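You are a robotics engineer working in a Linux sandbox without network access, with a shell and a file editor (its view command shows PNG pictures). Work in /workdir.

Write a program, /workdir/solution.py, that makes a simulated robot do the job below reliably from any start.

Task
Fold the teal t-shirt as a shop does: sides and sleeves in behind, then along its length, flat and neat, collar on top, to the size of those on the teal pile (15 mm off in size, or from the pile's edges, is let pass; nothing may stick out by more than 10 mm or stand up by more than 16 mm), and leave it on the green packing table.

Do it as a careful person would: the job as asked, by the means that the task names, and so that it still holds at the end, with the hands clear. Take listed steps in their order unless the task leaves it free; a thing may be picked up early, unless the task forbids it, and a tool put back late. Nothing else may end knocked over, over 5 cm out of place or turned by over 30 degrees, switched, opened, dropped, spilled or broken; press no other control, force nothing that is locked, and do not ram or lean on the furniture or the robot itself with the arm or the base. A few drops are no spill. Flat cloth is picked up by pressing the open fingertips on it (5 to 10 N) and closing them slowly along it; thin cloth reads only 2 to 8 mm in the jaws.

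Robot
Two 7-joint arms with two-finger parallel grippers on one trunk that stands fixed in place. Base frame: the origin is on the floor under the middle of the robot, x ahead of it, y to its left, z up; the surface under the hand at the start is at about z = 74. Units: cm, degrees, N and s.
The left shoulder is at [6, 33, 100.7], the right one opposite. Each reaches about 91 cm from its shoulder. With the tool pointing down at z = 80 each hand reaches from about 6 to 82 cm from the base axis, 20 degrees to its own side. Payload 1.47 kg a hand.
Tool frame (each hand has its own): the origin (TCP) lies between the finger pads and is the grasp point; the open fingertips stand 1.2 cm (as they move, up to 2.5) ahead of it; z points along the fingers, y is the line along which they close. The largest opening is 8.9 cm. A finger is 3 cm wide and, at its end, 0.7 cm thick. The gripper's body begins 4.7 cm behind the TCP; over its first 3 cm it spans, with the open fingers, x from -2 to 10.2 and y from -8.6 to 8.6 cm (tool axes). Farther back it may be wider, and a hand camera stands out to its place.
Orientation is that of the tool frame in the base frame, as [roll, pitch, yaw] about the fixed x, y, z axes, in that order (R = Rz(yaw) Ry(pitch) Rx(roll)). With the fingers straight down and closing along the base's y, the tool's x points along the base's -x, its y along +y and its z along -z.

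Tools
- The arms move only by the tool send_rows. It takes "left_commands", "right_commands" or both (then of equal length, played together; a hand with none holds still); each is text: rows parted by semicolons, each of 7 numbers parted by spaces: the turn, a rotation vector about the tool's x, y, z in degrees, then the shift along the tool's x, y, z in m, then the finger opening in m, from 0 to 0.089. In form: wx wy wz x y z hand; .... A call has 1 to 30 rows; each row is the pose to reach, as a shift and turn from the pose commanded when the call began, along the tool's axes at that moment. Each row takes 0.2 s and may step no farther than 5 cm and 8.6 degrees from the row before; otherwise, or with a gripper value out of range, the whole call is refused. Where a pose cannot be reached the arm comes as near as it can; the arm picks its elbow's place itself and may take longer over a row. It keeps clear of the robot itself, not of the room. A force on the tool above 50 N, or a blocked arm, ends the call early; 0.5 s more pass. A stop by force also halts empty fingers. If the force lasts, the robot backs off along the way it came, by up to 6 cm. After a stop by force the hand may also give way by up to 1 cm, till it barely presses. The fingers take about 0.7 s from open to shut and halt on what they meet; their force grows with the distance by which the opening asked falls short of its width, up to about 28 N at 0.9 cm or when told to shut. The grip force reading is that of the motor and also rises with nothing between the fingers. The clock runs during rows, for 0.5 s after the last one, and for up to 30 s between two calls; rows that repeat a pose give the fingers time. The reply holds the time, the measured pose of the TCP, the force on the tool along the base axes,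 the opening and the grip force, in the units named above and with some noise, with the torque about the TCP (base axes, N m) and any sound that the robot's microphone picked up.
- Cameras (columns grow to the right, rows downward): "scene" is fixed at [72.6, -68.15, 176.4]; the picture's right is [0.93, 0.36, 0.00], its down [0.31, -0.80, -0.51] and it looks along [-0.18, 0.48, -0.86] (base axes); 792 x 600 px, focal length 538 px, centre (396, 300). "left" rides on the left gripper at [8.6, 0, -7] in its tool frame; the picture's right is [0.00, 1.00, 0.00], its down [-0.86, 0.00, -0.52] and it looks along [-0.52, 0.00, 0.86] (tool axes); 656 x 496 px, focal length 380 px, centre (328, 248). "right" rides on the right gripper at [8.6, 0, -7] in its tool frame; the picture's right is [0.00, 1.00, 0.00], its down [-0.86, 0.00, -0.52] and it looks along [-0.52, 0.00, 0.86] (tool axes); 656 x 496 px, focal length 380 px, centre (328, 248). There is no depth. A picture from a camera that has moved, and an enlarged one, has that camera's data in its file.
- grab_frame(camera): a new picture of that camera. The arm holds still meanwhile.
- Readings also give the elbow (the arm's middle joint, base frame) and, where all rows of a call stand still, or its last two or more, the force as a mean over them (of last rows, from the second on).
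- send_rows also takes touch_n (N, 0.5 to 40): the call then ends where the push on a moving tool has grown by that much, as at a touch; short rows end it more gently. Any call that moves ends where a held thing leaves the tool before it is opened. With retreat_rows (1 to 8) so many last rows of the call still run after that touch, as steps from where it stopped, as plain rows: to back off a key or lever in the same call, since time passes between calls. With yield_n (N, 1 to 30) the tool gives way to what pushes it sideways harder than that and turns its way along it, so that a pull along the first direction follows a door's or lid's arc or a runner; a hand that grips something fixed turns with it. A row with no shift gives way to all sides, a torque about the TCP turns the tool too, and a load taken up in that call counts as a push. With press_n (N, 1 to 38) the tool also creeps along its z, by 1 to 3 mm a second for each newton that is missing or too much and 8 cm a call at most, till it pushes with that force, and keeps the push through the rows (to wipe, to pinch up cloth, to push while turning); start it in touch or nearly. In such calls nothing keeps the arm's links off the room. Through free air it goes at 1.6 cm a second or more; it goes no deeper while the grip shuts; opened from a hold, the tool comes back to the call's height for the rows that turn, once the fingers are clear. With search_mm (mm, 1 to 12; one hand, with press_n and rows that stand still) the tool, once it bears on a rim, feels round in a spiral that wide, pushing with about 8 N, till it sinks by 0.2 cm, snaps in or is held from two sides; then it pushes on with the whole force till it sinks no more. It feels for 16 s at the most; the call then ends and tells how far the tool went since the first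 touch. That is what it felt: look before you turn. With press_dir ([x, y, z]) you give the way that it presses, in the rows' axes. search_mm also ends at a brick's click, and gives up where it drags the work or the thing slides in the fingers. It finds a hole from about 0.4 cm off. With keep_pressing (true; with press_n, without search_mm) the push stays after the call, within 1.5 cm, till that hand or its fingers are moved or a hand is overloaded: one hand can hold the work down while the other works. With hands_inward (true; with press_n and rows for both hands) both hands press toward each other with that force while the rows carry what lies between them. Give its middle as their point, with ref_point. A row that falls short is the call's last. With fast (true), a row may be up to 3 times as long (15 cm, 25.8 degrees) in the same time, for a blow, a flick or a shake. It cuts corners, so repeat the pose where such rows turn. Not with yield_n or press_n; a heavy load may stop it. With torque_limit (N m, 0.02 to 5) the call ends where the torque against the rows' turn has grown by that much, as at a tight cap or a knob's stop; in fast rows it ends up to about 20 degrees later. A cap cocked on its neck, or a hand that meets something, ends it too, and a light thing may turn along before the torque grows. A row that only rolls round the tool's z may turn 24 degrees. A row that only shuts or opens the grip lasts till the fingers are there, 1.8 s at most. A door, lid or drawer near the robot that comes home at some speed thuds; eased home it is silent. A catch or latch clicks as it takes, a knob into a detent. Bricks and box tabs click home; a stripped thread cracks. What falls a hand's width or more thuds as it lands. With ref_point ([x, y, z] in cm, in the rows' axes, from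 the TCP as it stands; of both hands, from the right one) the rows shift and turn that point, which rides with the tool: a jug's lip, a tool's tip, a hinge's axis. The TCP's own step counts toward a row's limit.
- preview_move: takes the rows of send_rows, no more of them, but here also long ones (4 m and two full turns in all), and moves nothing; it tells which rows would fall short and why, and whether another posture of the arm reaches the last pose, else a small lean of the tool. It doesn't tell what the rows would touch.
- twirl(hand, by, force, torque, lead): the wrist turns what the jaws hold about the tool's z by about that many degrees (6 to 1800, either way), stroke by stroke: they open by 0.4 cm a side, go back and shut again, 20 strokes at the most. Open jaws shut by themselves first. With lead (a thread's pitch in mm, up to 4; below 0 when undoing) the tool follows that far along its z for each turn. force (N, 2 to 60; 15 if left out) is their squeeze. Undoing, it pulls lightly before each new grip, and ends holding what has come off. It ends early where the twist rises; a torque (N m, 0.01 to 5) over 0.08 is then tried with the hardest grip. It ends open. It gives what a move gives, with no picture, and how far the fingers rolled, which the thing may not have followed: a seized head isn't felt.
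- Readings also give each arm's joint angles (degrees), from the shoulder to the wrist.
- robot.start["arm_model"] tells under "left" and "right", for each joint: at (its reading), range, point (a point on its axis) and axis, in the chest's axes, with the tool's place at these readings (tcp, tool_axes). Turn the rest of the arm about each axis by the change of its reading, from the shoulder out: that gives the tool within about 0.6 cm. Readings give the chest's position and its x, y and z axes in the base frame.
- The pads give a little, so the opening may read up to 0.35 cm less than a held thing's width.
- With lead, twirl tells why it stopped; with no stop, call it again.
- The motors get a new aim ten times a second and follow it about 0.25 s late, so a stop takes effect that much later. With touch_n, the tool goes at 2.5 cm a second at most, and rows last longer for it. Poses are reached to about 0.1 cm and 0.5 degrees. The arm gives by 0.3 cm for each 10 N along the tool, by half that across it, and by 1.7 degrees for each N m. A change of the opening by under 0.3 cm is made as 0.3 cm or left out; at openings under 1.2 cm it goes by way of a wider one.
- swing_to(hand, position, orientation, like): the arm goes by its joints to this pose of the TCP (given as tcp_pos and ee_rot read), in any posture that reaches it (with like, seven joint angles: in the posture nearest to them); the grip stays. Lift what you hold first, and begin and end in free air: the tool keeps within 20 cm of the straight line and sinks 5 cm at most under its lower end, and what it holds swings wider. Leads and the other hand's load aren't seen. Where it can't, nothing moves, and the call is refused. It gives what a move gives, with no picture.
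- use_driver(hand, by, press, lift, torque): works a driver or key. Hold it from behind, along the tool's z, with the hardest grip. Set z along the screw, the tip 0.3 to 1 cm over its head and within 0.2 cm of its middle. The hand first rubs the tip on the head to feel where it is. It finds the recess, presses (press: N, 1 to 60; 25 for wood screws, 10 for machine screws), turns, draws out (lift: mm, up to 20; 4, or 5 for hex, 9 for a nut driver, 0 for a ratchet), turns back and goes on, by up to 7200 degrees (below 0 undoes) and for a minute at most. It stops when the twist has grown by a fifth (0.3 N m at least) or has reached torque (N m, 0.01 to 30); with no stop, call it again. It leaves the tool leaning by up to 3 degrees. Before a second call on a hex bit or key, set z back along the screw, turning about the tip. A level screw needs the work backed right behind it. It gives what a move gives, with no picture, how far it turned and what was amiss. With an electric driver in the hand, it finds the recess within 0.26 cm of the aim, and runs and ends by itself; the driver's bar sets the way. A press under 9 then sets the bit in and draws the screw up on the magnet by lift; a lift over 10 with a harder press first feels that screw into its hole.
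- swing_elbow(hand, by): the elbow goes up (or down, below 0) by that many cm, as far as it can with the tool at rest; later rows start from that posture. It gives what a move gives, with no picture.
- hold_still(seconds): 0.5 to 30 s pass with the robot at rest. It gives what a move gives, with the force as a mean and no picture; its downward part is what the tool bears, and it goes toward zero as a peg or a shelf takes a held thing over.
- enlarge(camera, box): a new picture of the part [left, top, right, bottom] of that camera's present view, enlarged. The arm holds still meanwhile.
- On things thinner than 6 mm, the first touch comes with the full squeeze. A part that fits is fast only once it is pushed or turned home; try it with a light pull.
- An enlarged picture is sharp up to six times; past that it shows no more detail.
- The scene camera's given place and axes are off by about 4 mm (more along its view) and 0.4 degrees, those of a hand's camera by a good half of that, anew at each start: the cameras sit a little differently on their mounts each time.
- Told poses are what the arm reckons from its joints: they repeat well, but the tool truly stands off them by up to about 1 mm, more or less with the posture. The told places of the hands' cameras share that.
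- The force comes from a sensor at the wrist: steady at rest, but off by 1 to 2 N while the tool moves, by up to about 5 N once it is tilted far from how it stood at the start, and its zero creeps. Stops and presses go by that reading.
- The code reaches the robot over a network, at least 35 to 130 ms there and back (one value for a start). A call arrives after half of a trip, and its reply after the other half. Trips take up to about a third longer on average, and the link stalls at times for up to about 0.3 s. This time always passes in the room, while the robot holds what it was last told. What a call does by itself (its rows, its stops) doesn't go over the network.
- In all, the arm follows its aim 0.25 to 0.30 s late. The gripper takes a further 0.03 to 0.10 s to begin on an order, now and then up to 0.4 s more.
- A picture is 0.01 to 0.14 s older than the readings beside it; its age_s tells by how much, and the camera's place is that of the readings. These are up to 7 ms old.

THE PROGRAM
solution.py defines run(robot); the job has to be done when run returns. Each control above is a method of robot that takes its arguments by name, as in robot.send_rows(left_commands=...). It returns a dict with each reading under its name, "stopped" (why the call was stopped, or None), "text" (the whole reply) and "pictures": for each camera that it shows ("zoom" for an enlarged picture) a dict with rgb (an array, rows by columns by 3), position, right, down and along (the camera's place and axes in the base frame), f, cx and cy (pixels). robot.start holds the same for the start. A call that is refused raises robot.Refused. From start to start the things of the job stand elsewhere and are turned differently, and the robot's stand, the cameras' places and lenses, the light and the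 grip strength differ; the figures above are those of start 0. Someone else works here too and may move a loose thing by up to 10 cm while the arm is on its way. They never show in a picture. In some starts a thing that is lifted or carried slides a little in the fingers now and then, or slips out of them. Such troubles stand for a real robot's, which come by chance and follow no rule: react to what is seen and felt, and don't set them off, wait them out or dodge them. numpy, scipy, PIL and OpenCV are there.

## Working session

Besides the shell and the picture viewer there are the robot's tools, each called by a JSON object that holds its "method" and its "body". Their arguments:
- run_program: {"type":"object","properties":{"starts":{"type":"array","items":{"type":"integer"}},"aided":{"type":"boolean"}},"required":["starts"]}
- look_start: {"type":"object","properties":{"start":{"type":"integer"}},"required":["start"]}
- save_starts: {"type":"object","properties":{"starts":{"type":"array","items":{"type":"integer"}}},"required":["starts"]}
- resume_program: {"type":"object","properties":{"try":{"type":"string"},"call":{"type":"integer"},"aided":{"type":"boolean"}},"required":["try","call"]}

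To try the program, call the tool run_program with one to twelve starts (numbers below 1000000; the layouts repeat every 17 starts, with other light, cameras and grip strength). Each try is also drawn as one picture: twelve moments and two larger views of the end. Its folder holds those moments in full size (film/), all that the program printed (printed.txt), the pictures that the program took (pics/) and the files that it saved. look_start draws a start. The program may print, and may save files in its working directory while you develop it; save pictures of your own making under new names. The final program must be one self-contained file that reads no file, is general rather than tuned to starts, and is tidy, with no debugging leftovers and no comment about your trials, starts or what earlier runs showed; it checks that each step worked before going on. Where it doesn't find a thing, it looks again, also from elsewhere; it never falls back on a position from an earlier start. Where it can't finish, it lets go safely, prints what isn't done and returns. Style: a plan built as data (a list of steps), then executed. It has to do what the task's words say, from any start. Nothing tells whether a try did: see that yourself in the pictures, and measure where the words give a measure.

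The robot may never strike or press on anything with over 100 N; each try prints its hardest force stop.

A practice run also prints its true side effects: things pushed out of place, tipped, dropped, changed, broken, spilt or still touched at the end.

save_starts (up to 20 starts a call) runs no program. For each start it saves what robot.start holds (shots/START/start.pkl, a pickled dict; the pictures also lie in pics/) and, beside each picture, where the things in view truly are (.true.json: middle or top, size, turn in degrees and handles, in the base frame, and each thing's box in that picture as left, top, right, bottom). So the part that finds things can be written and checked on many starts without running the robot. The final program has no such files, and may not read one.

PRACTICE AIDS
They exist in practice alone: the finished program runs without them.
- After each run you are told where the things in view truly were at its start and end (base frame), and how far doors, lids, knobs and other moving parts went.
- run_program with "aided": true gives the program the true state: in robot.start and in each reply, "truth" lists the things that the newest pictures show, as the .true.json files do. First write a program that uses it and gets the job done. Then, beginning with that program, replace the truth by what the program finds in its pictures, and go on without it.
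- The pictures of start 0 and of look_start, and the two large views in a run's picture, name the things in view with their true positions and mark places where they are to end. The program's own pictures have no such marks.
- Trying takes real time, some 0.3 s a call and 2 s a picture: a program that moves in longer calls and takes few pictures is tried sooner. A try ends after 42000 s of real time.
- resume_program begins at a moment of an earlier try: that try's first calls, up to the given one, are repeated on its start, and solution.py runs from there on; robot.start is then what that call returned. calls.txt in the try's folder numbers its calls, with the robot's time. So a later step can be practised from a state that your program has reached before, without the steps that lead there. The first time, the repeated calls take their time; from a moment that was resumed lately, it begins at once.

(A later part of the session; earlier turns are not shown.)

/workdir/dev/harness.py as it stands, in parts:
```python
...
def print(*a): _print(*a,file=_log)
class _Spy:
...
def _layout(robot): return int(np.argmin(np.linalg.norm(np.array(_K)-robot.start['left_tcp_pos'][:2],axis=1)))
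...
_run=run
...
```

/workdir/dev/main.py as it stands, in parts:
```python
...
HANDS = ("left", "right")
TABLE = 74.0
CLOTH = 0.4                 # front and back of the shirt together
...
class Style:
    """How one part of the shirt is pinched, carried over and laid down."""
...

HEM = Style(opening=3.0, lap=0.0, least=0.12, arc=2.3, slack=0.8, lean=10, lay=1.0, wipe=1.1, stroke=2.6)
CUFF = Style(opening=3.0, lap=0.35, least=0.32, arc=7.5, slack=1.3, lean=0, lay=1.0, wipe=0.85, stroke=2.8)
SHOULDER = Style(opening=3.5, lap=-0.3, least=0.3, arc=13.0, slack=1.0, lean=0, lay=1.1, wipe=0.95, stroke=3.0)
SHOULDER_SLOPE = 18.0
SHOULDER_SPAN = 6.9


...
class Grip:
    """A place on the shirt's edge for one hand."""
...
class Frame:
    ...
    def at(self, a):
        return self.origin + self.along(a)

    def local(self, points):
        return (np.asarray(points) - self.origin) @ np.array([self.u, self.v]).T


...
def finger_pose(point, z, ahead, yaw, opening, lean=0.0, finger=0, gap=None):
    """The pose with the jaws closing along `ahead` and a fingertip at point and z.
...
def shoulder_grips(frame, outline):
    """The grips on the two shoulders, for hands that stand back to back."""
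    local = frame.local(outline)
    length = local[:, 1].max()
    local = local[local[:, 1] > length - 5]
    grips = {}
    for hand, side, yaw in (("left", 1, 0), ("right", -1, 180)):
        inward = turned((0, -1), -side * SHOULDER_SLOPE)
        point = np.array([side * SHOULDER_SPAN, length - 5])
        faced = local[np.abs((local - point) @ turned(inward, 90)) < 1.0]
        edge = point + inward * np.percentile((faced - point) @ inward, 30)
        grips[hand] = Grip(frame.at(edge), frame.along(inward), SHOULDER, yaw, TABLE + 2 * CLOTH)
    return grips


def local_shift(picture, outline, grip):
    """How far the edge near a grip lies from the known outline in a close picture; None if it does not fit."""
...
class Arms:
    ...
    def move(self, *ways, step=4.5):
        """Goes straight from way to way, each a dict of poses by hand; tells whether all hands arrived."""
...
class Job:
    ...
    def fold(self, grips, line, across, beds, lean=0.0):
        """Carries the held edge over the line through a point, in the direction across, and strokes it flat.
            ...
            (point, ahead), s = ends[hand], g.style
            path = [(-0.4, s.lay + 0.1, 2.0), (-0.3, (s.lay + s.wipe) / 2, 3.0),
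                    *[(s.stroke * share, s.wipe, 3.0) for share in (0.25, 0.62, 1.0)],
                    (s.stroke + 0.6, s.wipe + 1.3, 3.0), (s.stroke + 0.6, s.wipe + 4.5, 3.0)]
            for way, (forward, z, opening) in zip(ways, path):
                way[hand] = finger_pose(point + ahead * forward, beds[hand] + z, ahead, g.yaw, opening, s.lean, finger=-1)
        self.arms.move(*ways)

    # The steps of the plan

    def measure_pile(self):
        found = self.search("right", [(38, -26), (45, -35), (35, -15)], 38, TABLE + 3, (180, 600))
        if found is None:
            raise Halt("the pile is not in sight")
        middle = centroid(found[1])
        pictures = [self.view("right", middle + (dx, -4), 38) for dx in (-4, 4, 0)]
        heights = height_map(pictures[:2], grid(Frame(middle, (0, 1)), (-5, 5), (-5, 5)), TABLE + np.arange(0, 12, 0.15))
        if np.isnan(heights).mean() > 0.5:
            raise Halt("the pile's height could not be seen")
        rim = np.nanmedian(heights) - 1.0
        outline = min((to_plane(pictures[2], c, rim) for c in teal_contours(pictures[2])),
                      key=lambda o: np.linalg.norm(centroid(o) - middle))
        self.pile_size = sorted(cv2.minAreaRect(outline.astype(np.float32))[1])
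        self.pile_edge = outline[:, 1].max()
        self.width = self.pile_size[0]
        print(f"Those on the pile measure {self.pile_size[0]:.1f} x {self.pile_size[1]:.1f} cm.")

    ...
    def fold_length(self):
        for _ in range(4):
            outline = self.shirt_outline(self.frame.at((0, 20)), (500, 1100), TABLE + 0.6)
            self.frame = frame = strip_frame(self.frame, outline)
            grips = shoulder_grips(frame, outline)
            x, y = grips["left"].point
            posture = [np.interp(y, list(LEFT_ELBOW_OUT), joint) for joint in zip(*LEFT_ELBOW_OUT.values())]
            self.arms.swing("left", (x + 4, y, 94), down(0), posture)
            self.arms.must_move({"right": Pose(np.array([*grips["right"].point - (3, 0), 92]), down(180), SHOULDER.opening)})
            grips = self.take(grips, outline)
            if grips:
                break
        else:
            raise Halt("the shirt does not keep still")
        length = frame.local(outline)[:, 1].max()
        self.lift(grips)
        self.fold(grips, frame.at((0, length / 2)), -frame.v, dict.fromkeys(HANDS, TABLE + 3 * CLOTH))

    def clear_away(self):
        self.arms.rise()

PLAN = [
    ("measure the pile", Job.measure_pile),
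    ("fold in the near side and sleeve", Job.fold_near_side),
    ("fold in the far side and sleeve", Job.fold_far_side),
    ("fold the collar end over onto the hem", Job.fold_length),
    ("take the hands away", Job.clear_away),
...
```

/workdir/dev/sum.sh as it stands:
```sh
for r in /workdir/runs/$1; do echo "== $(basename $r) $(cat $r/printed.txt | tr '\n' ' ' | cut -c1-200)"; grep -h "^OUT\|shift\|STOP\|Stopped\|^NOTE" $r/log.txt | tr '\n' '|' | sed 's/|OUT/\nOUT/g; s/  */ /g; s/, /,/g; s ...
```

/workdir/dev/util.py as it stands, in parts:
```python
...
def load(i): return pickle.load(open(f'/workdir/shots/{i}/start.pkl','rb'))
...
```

View /workdir/pics/end.png

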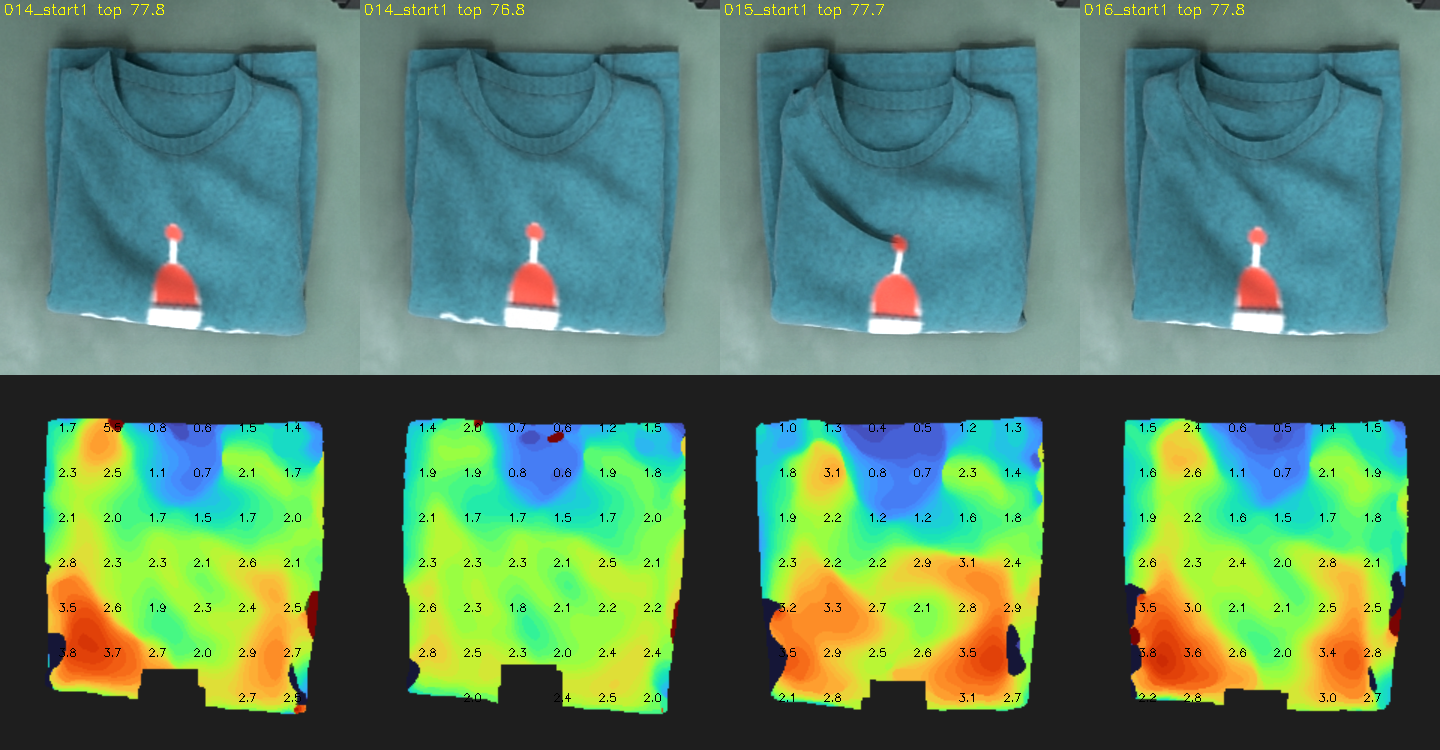

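View /workdir/start0/pics/000_scene.png

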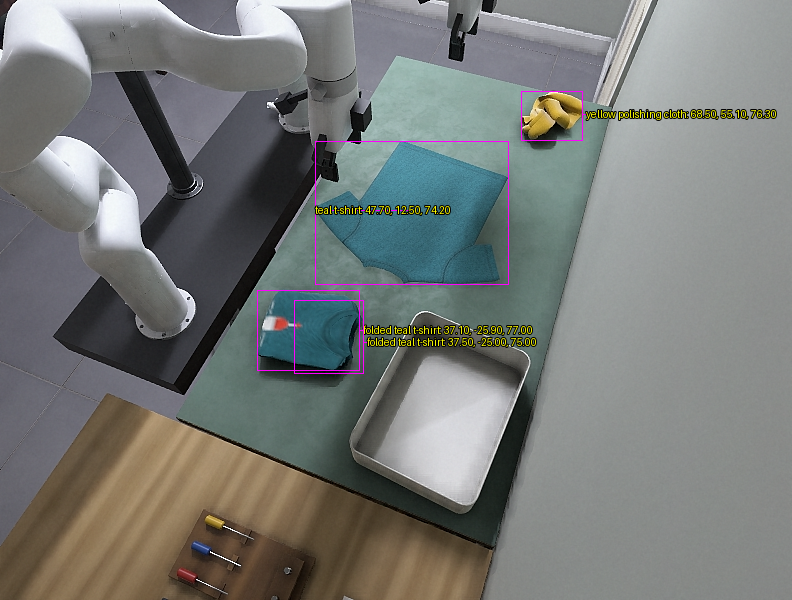

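```bash
cd /workdir && python3 - <<'E'
import pickle,glob
for f in sorted(glob.glob('runs/01[0-6]_start*/survey_*.pkl')):
    ps,o,v,t=pickle.load(open(f,'rb'))
    print(f,o.round(2),v.round(3)); print('   ',t)
E
grep -v "^#.*grab" runs/014_start1/log.txt | cut -c1-190 | head -70
```

```text
runs/010_start0/survey_end.pkl [41.6  31.45] [ 0.014 -1.   ]
    {'name': 'teal t-shirt', 'centre': [41.8, 20.2, 75.3], 'corners': [[33.0, 31.0, 74.2], [32.9, 12.1, 75.1], [50.1, 11.9, 75.8], [50.2, 30.7, 74.8]], 'top_z': 77.5, 'own_corners': [[37.6, 30.9, 75.8], [44.5, 30.2, 75.7], [43.1, 22.3, 74.5], [45.5, 20.5, 75.8]], 'lies_open': 0.29, 'neck': [40.8, 28.9, 74.7]}
runs/010_start0/survey_strip.pkl [40.98 31.38] [ 0.026 -1.   ]
    {'name': 'teal t-shirt', 'centre': [41.8, 10.8, 74.7], 'corners': [[32.9, 31.3, 74.2], [33.8, -6.6, 74.5], [49.9, -6.2, 75.1], [50.2, 30.9, 74.8]], 'top_z': 77.4, 'own_corners': [[37.6, 31.3, 75.9], [44.3, 30.5, 75.7], [38.3, -0.4, 75.2], [46.8, 1.6, 75.1]], 'lies_open': 0.56, 'neck': [41.6, -7.0, 74.2]}
runs/010_start1/survey_end.pkl [41.68 -7.46] [0.019 1.   ]
    {'name': 'teal t-shirt', 'centre': [42.1, 2.1, 75.3], 'corners': [[32.8, -6.3, 75.3], [50.4, -7.5, 74.5], [51.3, 9.9, 75.2], [34.3, 10.5, 76.4]], 'top_z': 78.0, 'own_corners': [[45.9, -7.0, 75.5], [38.1, -6.8, 74.8], [45.4, 2.7, 75.7], [38.7, -0.3, 75.1]], 'lies_open': 0.28, 'neck': [41.1, -7.2, 74.8]}
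runs/010_start1/survey_strip.pkl [41.1  -7.39] [0.027 1.   ]
    {'name': 'teal t-shirt', 'centre': [42.0, 12.9, 74.7], 'corners': [[34.3, 30.6, 74.7], [33.0, -7.3, 75.3], [50.5, -7.4, 75.0], [50.6, 29.8, 74.9]], 'top_z': 76.3, 'own_corners': [[45.5, -7.1, 75.8], [38.0, -7.3, 75.8], [47.5, 22.1, 74.9], [37.8, 22.9, 75.4]], 'lies_open': 0.55, 'neck': [42.1, 30.8, 74.2]}
runs/010_start2/survey_end.pkl [40.73 31.26] [ 0.037 -0.999]
    {'name': 'teal t-shirt', 'centre': [41.3, 20.5, 75.4], 'corners': [[33.0, 30.9, 74.2], [33.1, 13.0, 75.2], [50.1, 12.7, 76.3], [49.3, 30.6, 74.3]], 'top_z': 78.7, 'own_corners': [[37.9, 30.6, 75.8], [44.6, 29.5, 75.5], [38.8, 21.6, 74.5], [44.8, 21.3, 75.6]], 'lies_open': 0.27, 'neck': [40.3, 28.7, 75.8]}
runs/010_start2/survey_strip.pkl [40.8  31.24] [ 0.029 -1.   ]
    {'name': 'teal t-shirt', 'centre': [41.6, 10.8, 74.7], 'corners': [[33.1, 31.1, 75.3], [34.1, -6.7, 74.6], [48.6, -7.3, 74.5], [48.7, 31.1, 74.4]], 'top_z': 76.7, 'own_corners': [[37.5, 31.0, 75.8], [44.4, 30.2, 76.4], [37.0, 0.2, 75.5], [47.2, 1.8, 75.1]], 'lies_open': 0.53, 'neck': [41.9, -7.1, 74.2]}
runs/010_start5/survey_end.pkl [41.57 -7.02] [0.009 1.   ]
    {'name': 'teal t-shirt', 'centre': [41.7, 3.3, 75.2], 'corners': [[32.9, 11.5, 74.7], [32.6, -6.6, 75.2], [49.4, -6.4, 74.3], [50.0, 11.9, 75.2]], 'top_z': 78.5, 'own_corners': [[43.1, -5.5, 75.6], [37.1, -6.5, 75.5], [46.1, 2.6, 75.9], [46.4, 2.3, 74.9]], 'lies_open': 0.27, 'neck': [40.9, -5.8, 75.3]}
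runs/010_start5/survey_strip.pkl [41.07 -7.07] [0.023 1.   ]
    {'name': 'teal t-shirt', 'centre': [41.9, 13.2, 74.7], 'corners': [[34.5, 30.8, 74.8], [33.4, -7.1, 74.2], [49.4, -6.9, 74.2], [49.9, 30.7, 74.5]], 'top_z': 76.8, 'own_corners': [[44.6, -6.4, 75.9], [37.8, -7.1, 75.8], [47.4, 22.2, 75.1], [36.6, 23.2, 76.1]], 'lies_open': 0.54, 'neck': [42.1, 31.2, 74.2]}
runs/011_start1/survey_end.pkl [41.66 -7.44] [0.019 1.   ]
    {'name': 'teal t-shirt', 'centre': [42.3, 2.8, 75.3], 'corners': [[33.8, 11.0, 75.6], [33.1, -6.9, 75.3], [50.6, -7.3, 74.9], [51.0, 11.0, 74.7]], 'top_z': 77.9, 'own_corners': [[45.7, -6.7, 75.8], [38.3, -6.8, 75.7], [46.7, 1.8, 76.7], [48.3, 2.5, 74.9]], 'lies_open': 0.29, 'neck': [41.7, -5.8, 74.9]}
runs/012_start1/survey_end.pkl [41.67 -7.42] [0.019 1.   ]
    {'name': 'teal t-shirt', 'centre': [41.8, 2.4, 75.3], 'corners': [[33.3, 10.3, 75.1], [32.8, -6.6, 75.3], [50.4, -6.9, 74.7], [50.5, 10.1, 76.0]], 'top_z': 77.7, 'own_corners': [[45.7, -6.5, 75.7], [38.1, -6.4, 75.3], [46.6, 1.5, 75.9], [43.5, -1.2, 74.5]], 'lies_open': 0.27, 'neck': [41.5, -7.0, 74.8]}
runs/013_start1/survey_end.pkl [41.67 -7.39] [0.019 1.   ]
    {'name': 'teal t-shirt', 'centre': [42.0, 2.7, 75.3], 'corners': [[33.6, 10.6, 76.0], [33.0, -6.7, 75.4], [50.5, -7.0, 74.8], [50.8, 11.3, 74.7]], 'top_z': 77.6, 'own_corners': [[45.9, -6.6, 75.8], [38.5, -6.5, 75.3], [47.0, 1.1, 76.0], [43.0, -1.0, 74.5]], 'lies_open': 0.27, 'neck': [41.3, -6.2, 74.9]}
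runs/014_start1/survey_end.pkl [41.67 -7.39] [0.019 1.   ]
    {'name': 'teal t-shirt', 'centre': [41.8, 3.1, 75.1], 'corners': [[33.3, 10.3, 76.2], [32.8, -7.1, 75.1], [51.0, -7.2, 75.3], [50.4, 11.7, 75.6]], 'top_z': 77.8, 'own_corners': [[46.6, -7.0, 75.5], [38.0, -7.1, 75.7], [46.8, 2.0, 75.5], [37.9, 3.0, 74.8]], 'lies_open': 0.3, 'neck': [41.3, -5.6, 74.7]}
runs/014_start1/survey_end2.pkl [41.67 -7.39] [0.019 1.   ]
    {'name': 'teal t-shirt', 'centre': [41.8, 3.1, 75.0], 'corners': [[33.2, 10.8, 75.4], [32.9, -7.0, 75.1], [51.2, -7.2, 75.3], [50.4, 11.8, 75.4]], 'top_z': 76.8, 'own_corners': [[46.7, -7.0, 75.5], [38.1, -7.1, 75.6], [46.8, 1.9, 75.3], [37.9, 3.0, 74.8]], 'lies_open': 0.3, 'neck': [41.4, -5.6, 74.6]}
runs/015_start1/survey_end.pkl [41.67 -7.39] [0.019 1.   ]
    {'name': 'teal t-shirt', 'centre': [41.8, 3.5, 75.2], 'corners': [[33.6, 11.2, 75.4], [32.0, -6.9, 74.5], [51.0, -7.5, 75.2], [50.7, 11.1, 75.3]], 'top_z': 77.7, 'own_corners': [[46.5, -7.3, 75.5], [36.6, -7.0, 75.8], [47.1, 2.8, 75.7], [39.7, 5.6, 74.5]], 'lies_open': 0.31, 'neck': [41.2, -4.4, 74.6]}
runs/016_start1/survey_end.pkl [41.67 -7.39] [0.019 1.   ]
    {'name': 'teal t-shirt', 'centre': [41.8, 3.3, 75.1], 'corners': [[33.7, 10.5, 76.3], [32.6, -7.1, 74.8], [51.2, -7.3, 75.3], [50.8, 11.2, 74.7]], 'top_z': 77.8, 'own_corners': [[46.8, -7.1, 75.4], [37.6, -7.0, 75.8], [47.1, 2.4, 75.4], [37.0, 2.2, 74.9]], 'lies_open': 0.3, 'neck': [41.6, -5.1, 74.6]}
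#1 view<search t=58.7 real=1 
     l [41.68, 10.1, 116.98] [180, -22, 90] F [0.0, 0.3, -0.4] gap 8.87 gf 0.0 q [46, 5, -3, 78, -17, 112, 128]
OUT near [8.8, 8.7, 8.6, 8.5, 8.2, 8.2, 7.9, 7.7, 7.6] far [8.9, 8.9, 9.0, 9.0, 9.0, 8.9, 9.0, 9.0, 9.0] v [-1.1 39. ] area 664
TRUTH {'top_z': 76.3, 'own_corners': [[45.5, -7.1, 75.8], [38.0, -7.3, 75.8], [47.5, 22.1, 74.9], [37.8, 22.9, 75.4]], 'neck': [42.1, 30.8, 74.2], 'corners': [[34.3, 30.6, 74.7], [33.0, -7.3
#3 go<fold_length t=61.8 real=4 
     l [53.2, 26.86, 94.02] [180, 0, 0] F [0.1, -0.4, -0.5] gap 8.87 gf 0.0 q [-69, 54, 98, 114, -53, 82, 46]
#4 fold_length<run t=66.3 real=7 
     r [32.4, 27.33, 92.14] [180, 0, 180] F [-0.2, -0.4, 0.2] gap 3.28 gf 0.0 q [64, 41, 4, 66, -3, 73, -112]
#5 hover<take t=67.5 real=9 
     l [49.26, 28.55, 86.4] [-180, 0, -1] F [0.1, 0.0, -0.5] gap 3.19 gf 0.0 q [-76, 57, 95, 128, -61, 74, 48]
     r [35.45, 29.13, 86.28] [-180, 0, 179] F [0.0, -0.3, -0.2] gap 3.28 gf 0.1 q [63, 52, 4, 57, -3, 72, -113]
  shift [-0.42  0.12] edge [49.3 30.7]
  shift [-0.16 -0.01] edge [35.5 31.3]
#8 pinch<take t=69.2 real=19 
     l [48.83, 28.51, 77.03] [-180, 0, -1] F [0.2, 0.0, 0.5] gap 3.19 gf 0.2 q [-71, 61, 81, 131, -72, 65, 52]
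     r [35.32, 29.14, 77.15] [180, 0, 179] F [0.1, -0.2, 0.7] gap 3.28 gf 0.1 q [62, 58, 4, 62, -4, 60, -113]
#9 pinch<take t=71.7 real=56 
     l [48.9, 27.32, 76.87] [180, 0, -1] F [-1.7, 3.1, 8.4] gap 0.41 gf 4.3 q [-69, 61, 80, 131, -73, 64, 54]
     r [35.33, 27.97, 76.96] [179, 0, 179] F [0.8, 0.9, 5.9] gap 0.41 gf 28.3 q [62, 54, 4, 69, -4, 56, -113]
#10 carry<lift t=73.0 real=77 
     l [48.75, 27.05, 77.85] [180, 0, -1] F [-0.3, 0.1, -0.8] gap 0.2 gf 27.9 q [-70, 60, 82, 131, -71, 65, 54]
     r [35.25, 27.36, 77.61] [-180, 0, 179] F [0.2, -0.3, 0.2] gap 0.35 gf 27.7 q [62, 53, 4, 70, -4, 58, -113]
#11 carry<fold t=77.8 real=143 
     l [48.18, -1.13, 78.75] [-180, 0, -1] F [-0.2, 0.0, 0.1] gap 0.2 gf 27.9 q [-19, 61, 73, 106, -65, 68, 76]
     r [34.6, -1.1, 78.86] [-180, 0, 178] F [0.4, -0.1, 0.9] gap 0.35 gf 28.1 q [44, 11, 4, 137, -1, 32, -129]
#12 release<fold t=80.0 real=170 
     l [48.13, -6.5, 82.95] [-180, 0, -1] F [0.0, -0.1, -1.0] gap 2.96 gf 0.2 q [-10, 61, 75, 96, -62, 74, 77]
     r [34.6, -6.47, 82.96] [180, 0, 179] F [0.0, 0.1, 0.1] gap 2.99 gf 0.0 q [40, -2, 3, 144, 0, 37, -136]
#13 rise<park_right t=81.3 real=175 
     l [48.19, -6.47, 92.02] [-180, 0, -1] F [0.1, 0.4, -1.0] gap 2.96 gf 0.0 q [-11, 55, 81, 91, -55, 82, 74]
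     r [34.65, -6.42, 92.07] [180, 0, 179] F [-0.1, -0.4, 0.4] gap 2.99 gf 0.0 q [44, -12, -1, 138, 0, 54, -136]
#14 go<park_right t=83.5 real=177 
     r [40.07, -25.02, 100.08] [180, 0, 90] F [-0.2, -0.3, 0.1] gap 2.99 gf 0.1 q [36, -26, -20, 135, -9, 70, -68]
#15 go<view t=86.1 real=179 
     l [37.84, -3.92, 97.98] [-180, -22, 90] F [0.4, 0.4, -0.5] gap 2.96 gf 0.1 q [55, 18, 0, 91, -12, 90, 148]
#16 view<_survey t=87.3 real=180 
     l [37.8, -3.81, 97.97] [180, -22, 90] F [0.1, 0.3, -0.6] gap 8.87 gf 0.0 q [55, 18, 0, 92, -13, 89, 148]
#18 view<_survey t=88.8 real=181 
     l [45.9, -3.95, 98.01] [-180, -22, 90] F [0.1, 0.2, -0.5] gap 8.87 gf 0.0 q [51, 29, -2, 76, -13, 93, 140]
TRUTH end {'top_z': 77.8, 'own_corners': [[46.6, -7.0, 75.5], [38.0, -7.1, 75.7], [46.8, 2.0, 75.5], [37.9, 3.0, 74.8]], 'neck': [41.3, -5.6, 74.7], 'corners': [[33.3, 10.3, 76.2], [32.8, -7
#20 go<_back_to_back t=91.4 real=184 
     l [52.92, 7.49, 94.07] [180, 0, 0] F [0.2, 0.3, -1.0] gap 8.87 gf 0.0 q [-35, 50, 87, 101, -50, 80, 61]
#21 _back_to_back<_pat t=94.4 real=186 
     r [33.03, 7.77, 91.81] [-179, 0, 180] F [0.0, -0.5, 0.4] gap 2.99 gf 0.1 q [61, 7, -5, 117, 1, 57, -124]
#22 _pat<run t=95.6 real=188 
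     l [48.81, 7.55, 82.32] [-180, 0, -1] F [0.3, 0.2, -0.7] gap 2.35 gf 0.1 q [-37, 54, 79, 116, -60, 67, 69]
     r [35.18, 7.77, 82.46] [180, 0, 179] F [-0.1, -0.4, -0.1] gap 2.41 gf 0.0 q [59, 17, -5, 121, 3, 42, -127]
#23 _pat<run t=97.4 real=203 
     l [48.77, 8.02, 81.41] [-180, 0, -1] F [0.4, 0.1, -0.7] gap 2.35 gf 0.0 q [-37, 54, 78, 117, -61, 65, 69]
     r [35.17, 8.25, 81.42] [-180, 0, 179] F [-0.3, -0.6, -0.2] gap 2.41 gf 0.2 q [61, 19, -6, 120, 3, 42, -126]
#24 _pat<run t=99.4 real=217 
     l [48.74, 3.42, 81.47] [180, 0, -1] F [0.2, 0.1, -0.6] gap 2.35 gf 0.1 q [-28, 55, 76, 112, -60, 66, 72]
     r [35.06, 3.71, 81.42] [-180, 0, 179] F [0.2, -0.5, 0.3] gap 2.41 gf 0.2 q [58, 13, -6, 128, 2, 39, -129]
#25 _pat<run t=101.4 real=231 
     l [48.44, -5.01, 81.38] [180, 0, -1] F [0.4, 0.0, -0.8] gap 2.35 gf 0.1 q [-12, 59, 72, 99, -60, 70, 76]
     r [34.91, -4.8, 81.35] [180, 0, 179] F [0.0, -0.2, 0.1] gap 2.41 gf 0.0 q [53, 3, -8, 142, 1, 35, -136]
#26 rise<park_right t=102.8 real=233 
     l [48.47, -5.01, 92.04] [180, 0, -1] F [0.1, 0.0, -0.7] gap 2.35 gf 0.1 q [-14, 52, 80, 93, -52, 80, 72]
     r [34.91, -4.74, 92.04] [180, 0, 179] F [0.0, -0.2, 0.2] gap 2.41 gf 0.1 q [52, -9, -8, 135, -1, 54, -134]
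#27 go<park_right t=104.8 real=234 
     r [40.04, -25.02, 100.07] [180, 0, 90] F [-0.1, -0.1, 0.3] gap 2.41 gf 0.1 q [36, -26, -20, 135, -9, 70, -68]
#28 go<view t=107.4 real=237 
     l [37.88, -3.87, 98.0] [180, -22, 90] F [0.1, 0.0, -0.6] gap 2.35 gf 0.0 q [55, 18, 1, 91, -12, 90, 148]
#29 view<_survey t=108.6 real=238 
     l [37.86, -3.86, 97.98] [-180, -22, 90] F [0.6, 0.3, -0.6] gap 8.84 gf 0.2 q [55, 18, 1, 91, -12, 90, 148]
#31 view<_survey t=110.0 real=239 
     l [45.85, -3.95, 98.05] [-180, -22, 90] F [0.1, 0.3, -0.5] gap 8.84 gf 0.1 q [50, 28, -2, 76, -14, 93, 140]
TRUTH end2 {'top_z': 76.8, 'own_corners': [[46.7, -7.0, 75.5], [38.1, -7.1, 75.6], [46.8, 1.9, 75.3], [37.9, 3.0, 74.8]], 'neck': [41.4, -5.6, 74.6], 'corners': [[33.2, 10.8, 75.4], [32.9, -
```

```bash
cd /workdir && python3 - <<'E'
s=open('dev/main.py').read()
s=s.replace('''HEM = Style(opening=3.0, lap=0.0, least=0.12, arc=2.3, slack=0.8,''','''HEM = Style(opening=3.0, lap=0.0, least=0.12, arc=2.3, slack=0.6,''')
s=s.replace('''least=0.32, arc=7.5, slack=1.3,''','''least=0.32, arc=7.5, slack=2.3,''')
s=s.replace('''SHOULDER = Style(opening=3.5, lap=-0.3, least=0.3, arc=13.0, slack=1.0, lean=0, lay=1.1, wipe=0.95, stroke=3.0)
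SHOULDER_SLOPE = 18.0
SHOULDER_SPAN = 6.9
''','''SHOULDER = Style(opening=3.2, lap=0.6, least=0.12, arc=7.0, slack=1.4, lean=0, lay=1.1, wipe=0.95, stroke=3.0)
BACK_TO_BACK = {"left": (6.9, 0), "right": (-6.9, 180)}   # each hand's u on the folded strip, and its yaw
''')
old=s[s.index('    for hand, side, yaw in (("left", 1, 0)'):s.index('    return grips\n\n\ndef local_shift')]
s=s.replace(old,'''    for hand, (u, yaw) in BACK_TO_BACK.items():
        edge = np.percentile(local[np.abs(local[:, 0] - u) < 1.0, 1], 70)
        grips[hand] = Grip(frame.at((u, edge)), -frame.v, SHOULDER, yaw, TABLE + 2 * CLOTH)
''')
s=s.replace('''        self.width = self.pile_size[0]
''','''        self.width = self.pile_size[0] + 0.3
''')
s=s.replace('''    # The steps of the plan
''','''    def pat(self, spots):
        """Presses straight down and rises again; spots gives a point, a height and a yaw for each hand."""
        self.arms.move(*[{hand: finger_pose(point, z + above, self.frame.v, yaw, 2.4) for hand, (point, z, yaw) in spots.items()}
                         for above in (3.8, 1.3, 0, 0, 1.3, 3.8)])

    # The steps of the plan
''')
s=s.replace('''        self.fold(grips, frame.at((0, length / 2)), -frame.v, dict.fromkeys(HANDS, TABLE + 3 * CLOTH))
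''','''        self.fold(grips, frame.at((0, length / 2)), -frame.v, dict.fromkeys(HANDS, TABLE + 3 * CLOTH))
        for v, height in ((2.8, 1.0), (11.5, 1.2), (length / 2 - 3.7, 1.2)):
            self.pat({hand: (frame.at((u, v)), TABLE + height, yaw) for hand, (u, yaw) in BACK_TO_BACK.items()})
''')
open('dev/main.py','w').write(s)
E
cat > dev/e10.py <<'E'
def run(robot):
    k=_layout(robot); print('layout',k)
    PLAN.insert(3,('s',_strip)); PLAN.append(('e',_end))
    _run(_Spy(robot))
E
cat dev/main.py dev/harness.py dev/e10.py > solution.py; python3 -c "import ast;ast.parse(open('solution.py').read())"
```

```text
(no output)
```

{"method": "run_program", "body": {"starts": [3,9,11,13,6,7,14,10], "aided": true}}

```text
start 3: the program ran to its end; ended at 102 s after 68 calls; force stops 0; side effects: none; picture: runs/017_start3/film.png
truly, at the start (base frame, cm): green packing table top [57.4, 8.0, 74.0], turned 90.0 degrees; teal t-shirt middle [52.7, 13.5, 74.2], its own corners (two of the hem, then the upper outer ends) [[66.6, -7.9, 74.2], [36.5, -6.1, 74.3], [30.3, 25.0, 74.3], [76.3, 22.3, 74.3]], the middle of its top edge [53.8, 31.5, 74.2], 100% lying open; folded teal t-shirt middle [42.0, -23.2, 77.0], turned -92.0 degrees; folded teal t-shirt middle [42.5, -22.7, 75.0], turned -95.0 degrees; yellow polishing cloth middle [73.5, 55.2, 76.3], its own corners [[70.3, 56.4, 74.7], [71.2, 48.8, 74.1], [75.3, 59.2, 78.3], [78.0, 69.0, 73.7]], 22% lying open
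truly, at the end (base frame, cm): green packing table top [57.4, 8.0, 74.0], turned 90.0 degrees; teal t-shirt middle [41.4, 3.8, 75.1], its own corners (two of the hem, then the upper outer ends) [[44.7, -7.0, 75.8], [36.6, -7.1, 75.5], [45.8, 3.1, 76.2], [36.1, 3.7, 75.0]], the middle of its top edge [42.0, -3.6, 74.9], 30% lying open; folded teal t-shirt middle [42.0, -23.2, 77.0], turned -92.0 degrees; folded teal t-shirt middle [42.5, -22.7, 75.0], turned -95.0 degrees; white laundry tub middle [72.2, -31.5, 78.2], turned -91.0 degrees

start 9: the program ran to its end; ended at 99 s after 65 calls; force stops 0; side effects: none; picture: runs/017_start9/film.png
truly, at the start (base frame, cm): green packing table top [57.5, 8.0, 74.0], turned 90.0 degrees; teal t-shirt middle [52.7, 12.5, 74.2], its own corners (two of the hem, then the upper outer ends) [[39.5, 34.3, 74.2], [69.5, 31.6, 74.3], [74.7, 0.3, 74.3], [28.8, 4.5, 74.3]], the middle of its top edge [51.0, -5.4, 74.2], 100% lying open; folded teal t-shirt middle [44.0, -23.9, 77.0], turned -84.0 degrees; folded teal t-shirt middle [44.6, -23.1, 75.0], turned -87.0 degrees
truly, at the end (base frame, cm): green packing table top [57.5, 8.0, 74.0], turned 90.0 degrees; teal t-shirt middle [42.0, 20.4, 75.0], its own corners (two of the hem, then the upper outer ends) [[37.5, 30.7, 75.8], [46.2, 30.0, 75.6], [37.9, 22.6, 75.2], [46.2, 21.3, 75.3]], the middle of its top edge [41.5, 28.9, 74.6], 30% lying open; folded teal t-shirt middle [44.0, -23.9, 77.0], turned -84.0 degrees; folded teal t-shirt middle [44.6, -23.1, 75.0], turned -87.0 degrees; white laundry tub middle [72.5, -25.7, 78.2], turned -99.0 degrees

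start 11: the program ran to its end; ended at 14 s after 13 calls; force stops 0; side effects: none; picture: runs/017_start11/film.png
truly, at the start (base frame, cm): green packing table top [57.5, 3.0, 74.0], turned 90.0 degrees; teal t-shirt middle [52.7, 8.5, 74.2], its own corners (two of the hem, then the upper outer ends) [[67.3, -12.4, 74.2], [37.2, -11.7, 74.3], [29.9, 19.1, 74.3], [76.0, 18.1, 74.3]], the middle of its top edge [53.1, 26.5, 74.2], 100% lying open; folded teal t-shirt middle [40.4, -28.4, 77.0], turned -87.0 degrees; folded teal t-shirt middle [41.0, -27.8, 75.0], turned -89.0 degrees; yellow polishing cloth middle [73.5, 50.1, 76.3], its own corners [[70.3, 51.3, 74.7], [71.2, 43.7, 74.1], [75.3, 54.1, 78.3], [78.0, 63.9, 73.7]], 22% lying open
truly, at the end (base frame, cm): green packing table top [57.5, 3.0, 74.0], turned 90.0 degrees; teal t-shirt middle [52.7, 8.5, 74.2], its own corners (two of the hem, then the upper outer ends) [[67.3, -12.4, 74.2], [37.2, -11.7, 74.3], [29.9, 19.1, 74.3], [76.0, 18.1, 74.3]], the middle of its top edge [53.1, 26.5, 74.2], 100% lying open; folded teal t-shirt middle [40.4, -28.4, 77.0], turned -87.0 degrees; folded teal t-shirt middle [41.0, -27.8, 75.0], turned -89.0 degrees; white laundry tub middle [73.8, -35.2, 78.2], turned -86.0 degrees; yellow core pin middle [46.0, -70.9, 75.5], turned -90.0 degrees

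start 13: the program ran to its end; ended at 96 s after 63 calls; force stops 0; side effects: none; picture: runs/017_start13/film.png
truly, at the start (base frame, cm): green packing table top [52.5, 8.0, 74.0], turned 90.0 degrees; teal t-shirt middle [47.7, 12.5, 74.2], its own corners (two of the hem, then the upper outer ends) [[31.2, 31.9, 74.2], [61.3, 34.1, 74.3], [71.4, 4.1, 74.3], [25.5, 0.8, 74.3]], the middle of its top edge [49.0, -5.4, 74.2], 100% lying open; folded teal t-shirt middle [34.6, -24.7, 77.0], turned -88.0 degrees; folded teal t-shirt middle [35.2, -24.2, 75.0], turned -91.0 degrees; yellow polishing cloth middle [68.5, 55.1, 76.3], its own corners [[65.3, 56.3, 74.7], [66.2, 48.7, 74.1], [70.3, 59.1, 78.3], [73.0, 68.9, 73.7]], 22% lying open; white laundry tub middle [65.2, -31.4, 78.2], turned -83.0 degrees
truly, at the end (base frame, cm): green packing table top [52.5, 8.0, 74.0], turned 90.0 degrees; teal t-shirt middle [41.6, 20.6, 75.0], its own corners (two of the hem, then the upper outer ends) [[36.8, 30.5, 75.2], [44.5, 29.9, 75.0], [37.0, 22.3, 74.9], [45.8, 22.3, 75.4]], the middle of its top edge [41.2, 29.7, 74.6], 29% lying open; folded teal t-shirt middle [34.6, -24.7, 77.0], turned -88.0 degrees; folded teal t-shirt middle [35.2, -24.2, 75.0], turned -91.0 degrees; white laundry tub middle [65.2, -31.4, 78.2], turned -83.0 degrees

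start 6: the program ran to its end; ended at 100 s after 63 calls; force stops 0; side effects: none; picture: runs/017_start6/film.png
truly, at the start (base frame, cm): green packing table top [52.4, 8.0, 74.0], turned 90.0 degrees; teal t-shirt middle [47.7, 13.5, 74.2], its own corners (two of the hem, then the upper outer ends) [[63.6, -6.3, 74.2], [33.5, -7.6, 74.3], [24.2, 22.6, 74.3], [70.2, 24.6, 74.3]], the middle of its top edge [46.9, 31.5, 74.2], 100% lying open; folded teal t-shirt middle [39.7, -23.3, 77.0], turned -85.0 degrees; folded teal t-shirt middle [40.3, -22.7, 75.0], turned -88.0 degrees
truly, at the end (base frame, cm): green packing table top [52.4, 8.0, 74.0], turned 90.0 degrees; teal t-shirt middle [41.7, 3.6, 75.0], its own corners (two of the hem, then the upper outer ends) [[46.6, -6.5, 75.3], [36.6, -6.5, 75.3], [46.3, 3.0, 75.3], [37.9, 2.5, 74.5]], the middle of its top edge [41.7, -5.2, 74.6], 30% lying open; folded teal t-shirt middle [39.7, -23.3, 77.0], turned -85.0 degrees; folded teal t-shirt middle [40.3, -22.7, 75.0], turned -88.0 degrees; white laundry tub middle [68.3, -29.2, 78.2], turned -91.0 degrees

start 7: the program ran to its end; ended at 94 s after 63 calls; force stops 0; side effects: none; picture: runs/017_start7/film.png
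truly, at the start (base frame, cm): green packing table top [52.5, 8.0, 74.0], turned 90.0 degrees; teal t-shirt middle [47.7, 13.5, 74.2], its own corners (two of the hem, then the upper outer ends) [[62.6, -7.1, 74.2], [32.5, -6.9, 74.3], [24.7, 23.8, 74.3], [70.8, 23.4, 74.3]], the middle of its top edge [47.8, 31.5, 74.2], 100% lying open; folded teal t-shirt middle [33.8, -23.4, 77.0], turned -88.0 degrees; folded teal t-shirt middle [34.4, -22.9, 75.0], turned -90.0 degrees; white laundry tub middle [71.0, -24.7, 78.2], turned -90.0 degrees
truly, at the end (base frame, cm): green packing table top [52.5, 8.0, 74.0], turned 90.0 degrees; teal t-shirt middle [41.9, 4.3, 75.1], its own corners (two of the hem, then the upper outer ends) [[46.6, -6.7, 75.5], [37.6, -6.3, 75.8], [46.6, 3.7, 75.5], [40.0, 5.3, 74.5]], the middle of its top edge [41.6, -3.4, 74.6], 32% lying open; folded teal t-shirt middle [33.8, -23.4, 77.0], turned -88.0 degrees; folded teal t-shirt middle [34.4, -22.9, 75.0], turned -90.0 degrees; white laundry tub middle [71.0, -24.7, 78.2], turned -90.0 degrees

start 14: the program ran to its end; ended at 97 s after 63 calls; force stops 0; side effects: none; picture: runs/017_start14/film.png
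truly, at the start (base frame, cm): green packing table top [52.4, 8.0, 74.0], turned 90.0 degrees; teal t-shirt middle [47.7, 12.6, 74.2], its own corners (two of the hem, then the upper outer ends) [[33.8, 33.9, 74.2], [63.9, 32.1, 74.3], [70.1, 1.1, 74.3], [24.1, 3.8, 74.3]], the middle of its top edge [46.6, -5.4, 74.2], 100% lying open; folded teal t-shirt middle [33.9, -23.9, 77.0], turned -87.0 degrees; folded teal t-shirt middle [34.5, -23.4, 75.0], turned -90.0 degrees; white laundry tub middle [69.0, -31.4, 78.2], turned -95.0 degrees
truly, at the end (base frame, cm): green packing table top [52.4, 8.0, 74.0], turned 90.0 degrees; teal t-shirt middle [42.1, 20.4, 75.1], its own corners (two of the hem, then the upper outer ends) [[39.0, 30.8, 75.5], [47.5, 31.4, 75.5], [38.3, 19.7, 74.5], [45.5, 21.8, 75.2]], the middle of its top edge [43.0, 27.9, 74.6], 32% lying open; folded teal t-shirt middle [33.9, -23.9, 77.0], turned -87.0 degrees; folded teal t-shirt middle [34.5, -23.4, 75.0], turned -90.0 degrees; white laundry tub middle [69.0, -31.4, 78.2], turned -95.0 degrees

start 10: the program ran to its end; ended at 86 s after 56 calls; force stops 0; side effects: junior tee is still touched; picture: runs/017_start10/film.png
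truly, at the start (base frame, cm): green packing table top [52.5, 8.0, 74.0], turned 90.0 degrees; teal t-shirt middle [47.7, 13.5, 74.2], its own corners (two of the hem, then the upper outer ends) [[64.4, -5.7, 74.2], [34.3, -8.2, 74.3], [23.9, 21.7, 74.3], [69.8, 25.5, 74.3]], the middle of its top edge [46.2, 31.4, 74.2], 100% lying open; folded teal t-shirt middle [37.0, -26.3, 77.0], turned -84.0 degrees; folded teal t-shirt middle [37.6, -25.5, 75.0], turned -86.0 degrees; white laundry tub middle [67.2, -28.2, 78.2], turned -82.0 degrees
truly, at the end (base frame, cm): teal t-shirt middle [41.7, 13.2, 74.7], its own corners (two of the hem, then the upper outer ends) [[44.5, -6.7, 75.7], [39.2, -5.8, 75.7], [46.1, 22.4, 75.2], [36.8, 23.2, 75.5]], the middle of its top edge [41.2, 29.9, 74.2], 53% lying open; yellow polishing cloth middle [68.5, 55.1, 76.3], its own corners [[65.3, 56.3, 74.7], [66.2, 48.7, 74.1], [70.3, 59.1, 78.3], [73.0, 68.9, 73.7]], 22% lying open
```

```bash
cd /workdir && bash dev/sum.sh '017_*' ; python3 dev/show.py strip '017_*'; python3 dev/show.py end '017_*'; tail -12 runs/017_start11/log.txt | cut -c1-200; tail -14 runs/017_start10/log.txt | cut -c1-200
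```

```text
== 017_start10 
 shift [-0.04 0.03]| shift [ 0.25 -0.39]
OUT near [8.6,8.9,9.2,9.4,9.4,9.3,9.2,9.2,9.0] far [14.8,14.7,14.8,14.7,14.6,20.8,23.1,18.5,12.2] v [-0.6 39.3] area 973| shift [0.22 0.22]| shift [ 0.68 -0.45]
OUT near [7.7,8.0,8.2,8.4,8.4,8.2,8.1,7.9,7.7] far [9.0,9.1,9.1,9.0,8.9,8.8,8.6,8.6,8.9] v [-0.4 39.2] area 647| shift [-0.25 0.22]| shift [0.22 0.44]| shift [-0.21 0.29]|Stopped: the cloth slipped out of the left hand. Not done: fold the collar end over onto the hem; take the hands away; e.|
 l 0.42 r 0.49 l 0.42 r 0.3 l 0.0 r 0.49 l 0.15
== 017_start11 
Stopped: an arm did not arrive (out of reach). Not done: fold in the near side and sleeve; fold in the far side and sleeve; s; fold the collar end over onto the hem; take the hands away; e.|

== 017_start13 
 shift [-0.09 -0.1 ]| shift [ 0.1 -0.32]
OUT near [9.2,9.4,9.3,9.2,9.2,9.1,9.1,9.1,9.1] far [15.2,15.2,15.1,15.1,15.0,20.9,23.4,19.3,13.3] v [-0.3 39.6] area 988| shift [ 0.08 -0.13]| shift [-0.12 -0.3 ]
OUT near [8.2,8.4,8.4,8.4,8.4,8.3,8.4,8.4,8.3] far [9.0,9.1,9.3,9.4,9.4,9.2,9.0,8.9,8.8] v [-0.5 39.3] area 671| shift [ 0.21 -0.39]| shift [ 0.1 -0.46]|
 l 0.39 r 0.44 l 0.39 r 0.44 l 0.48 r 0.28
== 017_start14 
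 shift [-0.21 -0.01]| shift [-0.31 0.31]
OUT near [8.1,8.5,8.9,9.1,9.0,8.8,9.3,9.2,8.7] far [14.6,14.7,14.7,14.9,14.9,21.6,22.6,17.4,11.1] v [-0.6 38.7] area 957| shift [0.06 0.21]| shift [-0.17 0.08]
OUT near [8.1,8.2,8.4,8.5,8.4,8.2,8.3,8.2,7.5] far [9.9,10.1,9.9,9.6,9.6,9.4,9.2,9.1,9.1] v [-1.1 38.6] area 675| shift [-0.13 -0.11]| shift [ 0.19 -0.27]|
 l 0.45 r 0.4 l 0.28 r 0.4 l 0.55 r 0.35
== 017_start3 
 shift [-0.05 -0.01]| shift [-0.07 -0.3 ]
OUT near [9.4,9.4,9.4,9.3,9.3,9.1,8.8,8.7,8.6] far [14.6,14.6,14.7,14.7,14.8,21.3,23.1,18.3,12.0] v [-0.5 39.1] area 978| shift [0.17 0.08]| shift [ 0.36 -0.24]
OUT near [8.1,8.3,8.4,8.4,8.4,8.4,8.3,8.3,8.1] far [9.3,9.4,9.3,9.2,9.0,8.7,8.7,8.4,8.1] v [-0.5 39.2] area 659| shift [-0.03 -0. ]| shift [-0.07 0.27]| shift [-0.15 -0.1 ]|
 l 0.39 r 0.39 l 0.39 r 0.48 l 0.11 r 0.59 l 0.39
== 017_start6 
 shift [ 0.02 -0.03]| shift [-0.65 0.1 ]
OUT near [8.8,8.9,9.0,9.0,9.0,8.9,8.8,8.7,8.5] far [15.1,15.1,15.1,15.1,15.1,21.1,23.8,20.1,14.2] v [-0.6 39.9] area 992| shift [-0.05 -0.21]| shift [-0.49 0.15]
OUT near [8.3,8.4,8.5,8.7,8.6,8.5,8.3,8.3,8.1] far [9.8,10.0,10.0,9.9,9.7,9.5,9.5,9.5,9.3] v [-0.4 39.8] area 702| shift [-0.37 -0.26]| shift [-0.61 -0.35]|
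 l 0.43 r 0.41 l 0.52 r 0.49 l 0.35 r 0.64
== 017_start7 
 shift [-0.15 0.09]| shift [-0.58 -0.13]
OUT near [8.8,8.9,8.9,8.9,8.9,8.7,8.5,8.4,8.4] far [15.0,15.0,15.0,15.0,14.9,20.9,23.7,19.9,14.2] v [-0.4 39.9] area 982| shift [ 0. -0.08]| shift [-0.35 -0.15]
OUT near [8.3,8.4,8.5,8.6,8.7,8.6,8.4,8.4,8.4] far [9.8,10.0,10.0,9.9,9.9,9.6,9.5,9.5,9.2] v [-0.6 39.7] area 705| shift [-0.18 -0.23]| shift [-0.43 -0.35]|
 l 0.48 r 0.36 l 0.44 r 0.44 l 0.48 r 0.59
== 017_start9 
 shift [-0.26 0.02]| shift [-0.22 -0.07]
OUT near [8.8,8.9,9.1,9.0,9.0,8.9,8.9,8.9,8.9] far [15.6,15.5,15.3,15.2,15.1,20.6,23.5,20.1,13.9] v [-0.1 39.8] area 982| shift [ 0.03 -0.06]| shift [-0.25 -0.03]
OUT near [8.1,8.2,8.4,8.4,8.4,8.3,8.3,8.3,8.3] far [9.6,9.7,9.8,9.6,9.6,9.5,9.3,9.3,9.3] v [-0.6 39.1] area 682| shift [-0.31 -0.26]| shift [-0.44 -0.18]|
 l 0.55 r 0.47 l 0.51 r 0.47 l 0.61 r 0.32
#8 view<measure_pile t=7.6 real=9 
     r [40.9, -35.35, 102.0] [180, -22, 90] F [0.5, -0.6, 0.4] gap 8.87 gf 0.0 q [17, -25, -30, 131, 10, 75, -103]
#9 grab_frame right ['view', 'measure_pile']
Those on the pile measure 17.4 x 18.9 cm.
#10 go<view t=11.0 real=13 
     l [48.02, 9.05, 116.97] [-180, -22, 90] F [-0.1, 0.2, -0.4] gap 8.87 gf 0.0 q [57, 20, -25, 60, -11, 114, 119]
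#11 view<search t=12.3 real=14 
     l [47.99, 8.93, 117.07] [-180, -22, 90] F [0.1, 0.3, -0.1] gap 8.87 gf 0.1 q [57, 20, -25, 60, -11, 114, 119]
#12 grab_frame left ['view', 'search']
#13 view<search t=13.8 real=16 
     l [50.49, 4.96, 116.93] [180, -22, 90] F [0.2, 0.3, 0.0] gap 8.87 gf 0.0 q [47, 44, -24, 20, -4, 129, 115]
Stopped: an arm did not arrive (out of reach). Not done: fold in the near side and sleeve; fold in the far side and sleeve; s; fold the collar end over onto the hem; take the hands away; e.
#51 take<fold_length t=79.3 real=978 
     l [47.92, 29.04, 77.33] [180, 0, 0] F [0.3, -0.2, 0.0] gap 3.5 gf 0.1 q [-73, 60, 82, 133, -72, 64, 54]
#52 hover<take t=80.3 real=998 
     l [47.93, 29.07, 86.34] [180, 0, 0] F [0.9, 0.2, 0.4] gap 3.5 gf 0.0 q [-80, 57, 96, 131, -60, 73, 49]
#53 grab_frame left ['take', 'fold_length']
  shift [-0.21  0.29] edge [48.2 31. ]
#54 pinch<take t=82.0 real=1022 
     l [47.97, 29.07, 77.1] [180, 0, 0] F [0.0, 0.0, 1.0] gap 3.5 gf 0.1 q [-73, 60, 81, 133, -72, 64, 53]
#55 pinch<take t=84.5 real=1057 
     l [48.03, 27.63, 76.87] [-180, 0, 0] F [-0.1, 1.2, 7.0] gap 0.15 gf 0.0 q [-71, 60, 80, 133, -73, 63, 56]
#56 carry<lift t=85.5 real=1071 
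     l [47.92, 27.5, 77.95] [-180, 0, 0] F [-0.3, -0.2, -0.1] gap 0.0 gf 10.0 q [-71, 59, 82, 132, -70, 64, 55]
     r [34.66, 26.95, 77.72] [-180, 0, -180] F [0.0, 0.6, 0.2] gap 0.49 gf 28.0 q [61, 52, 5, 72, -4, 57, -114]
Stopped: the cloth slipped out of the left hand. Not done: fold the collar end over onto the hem; take the hands away; e.
```

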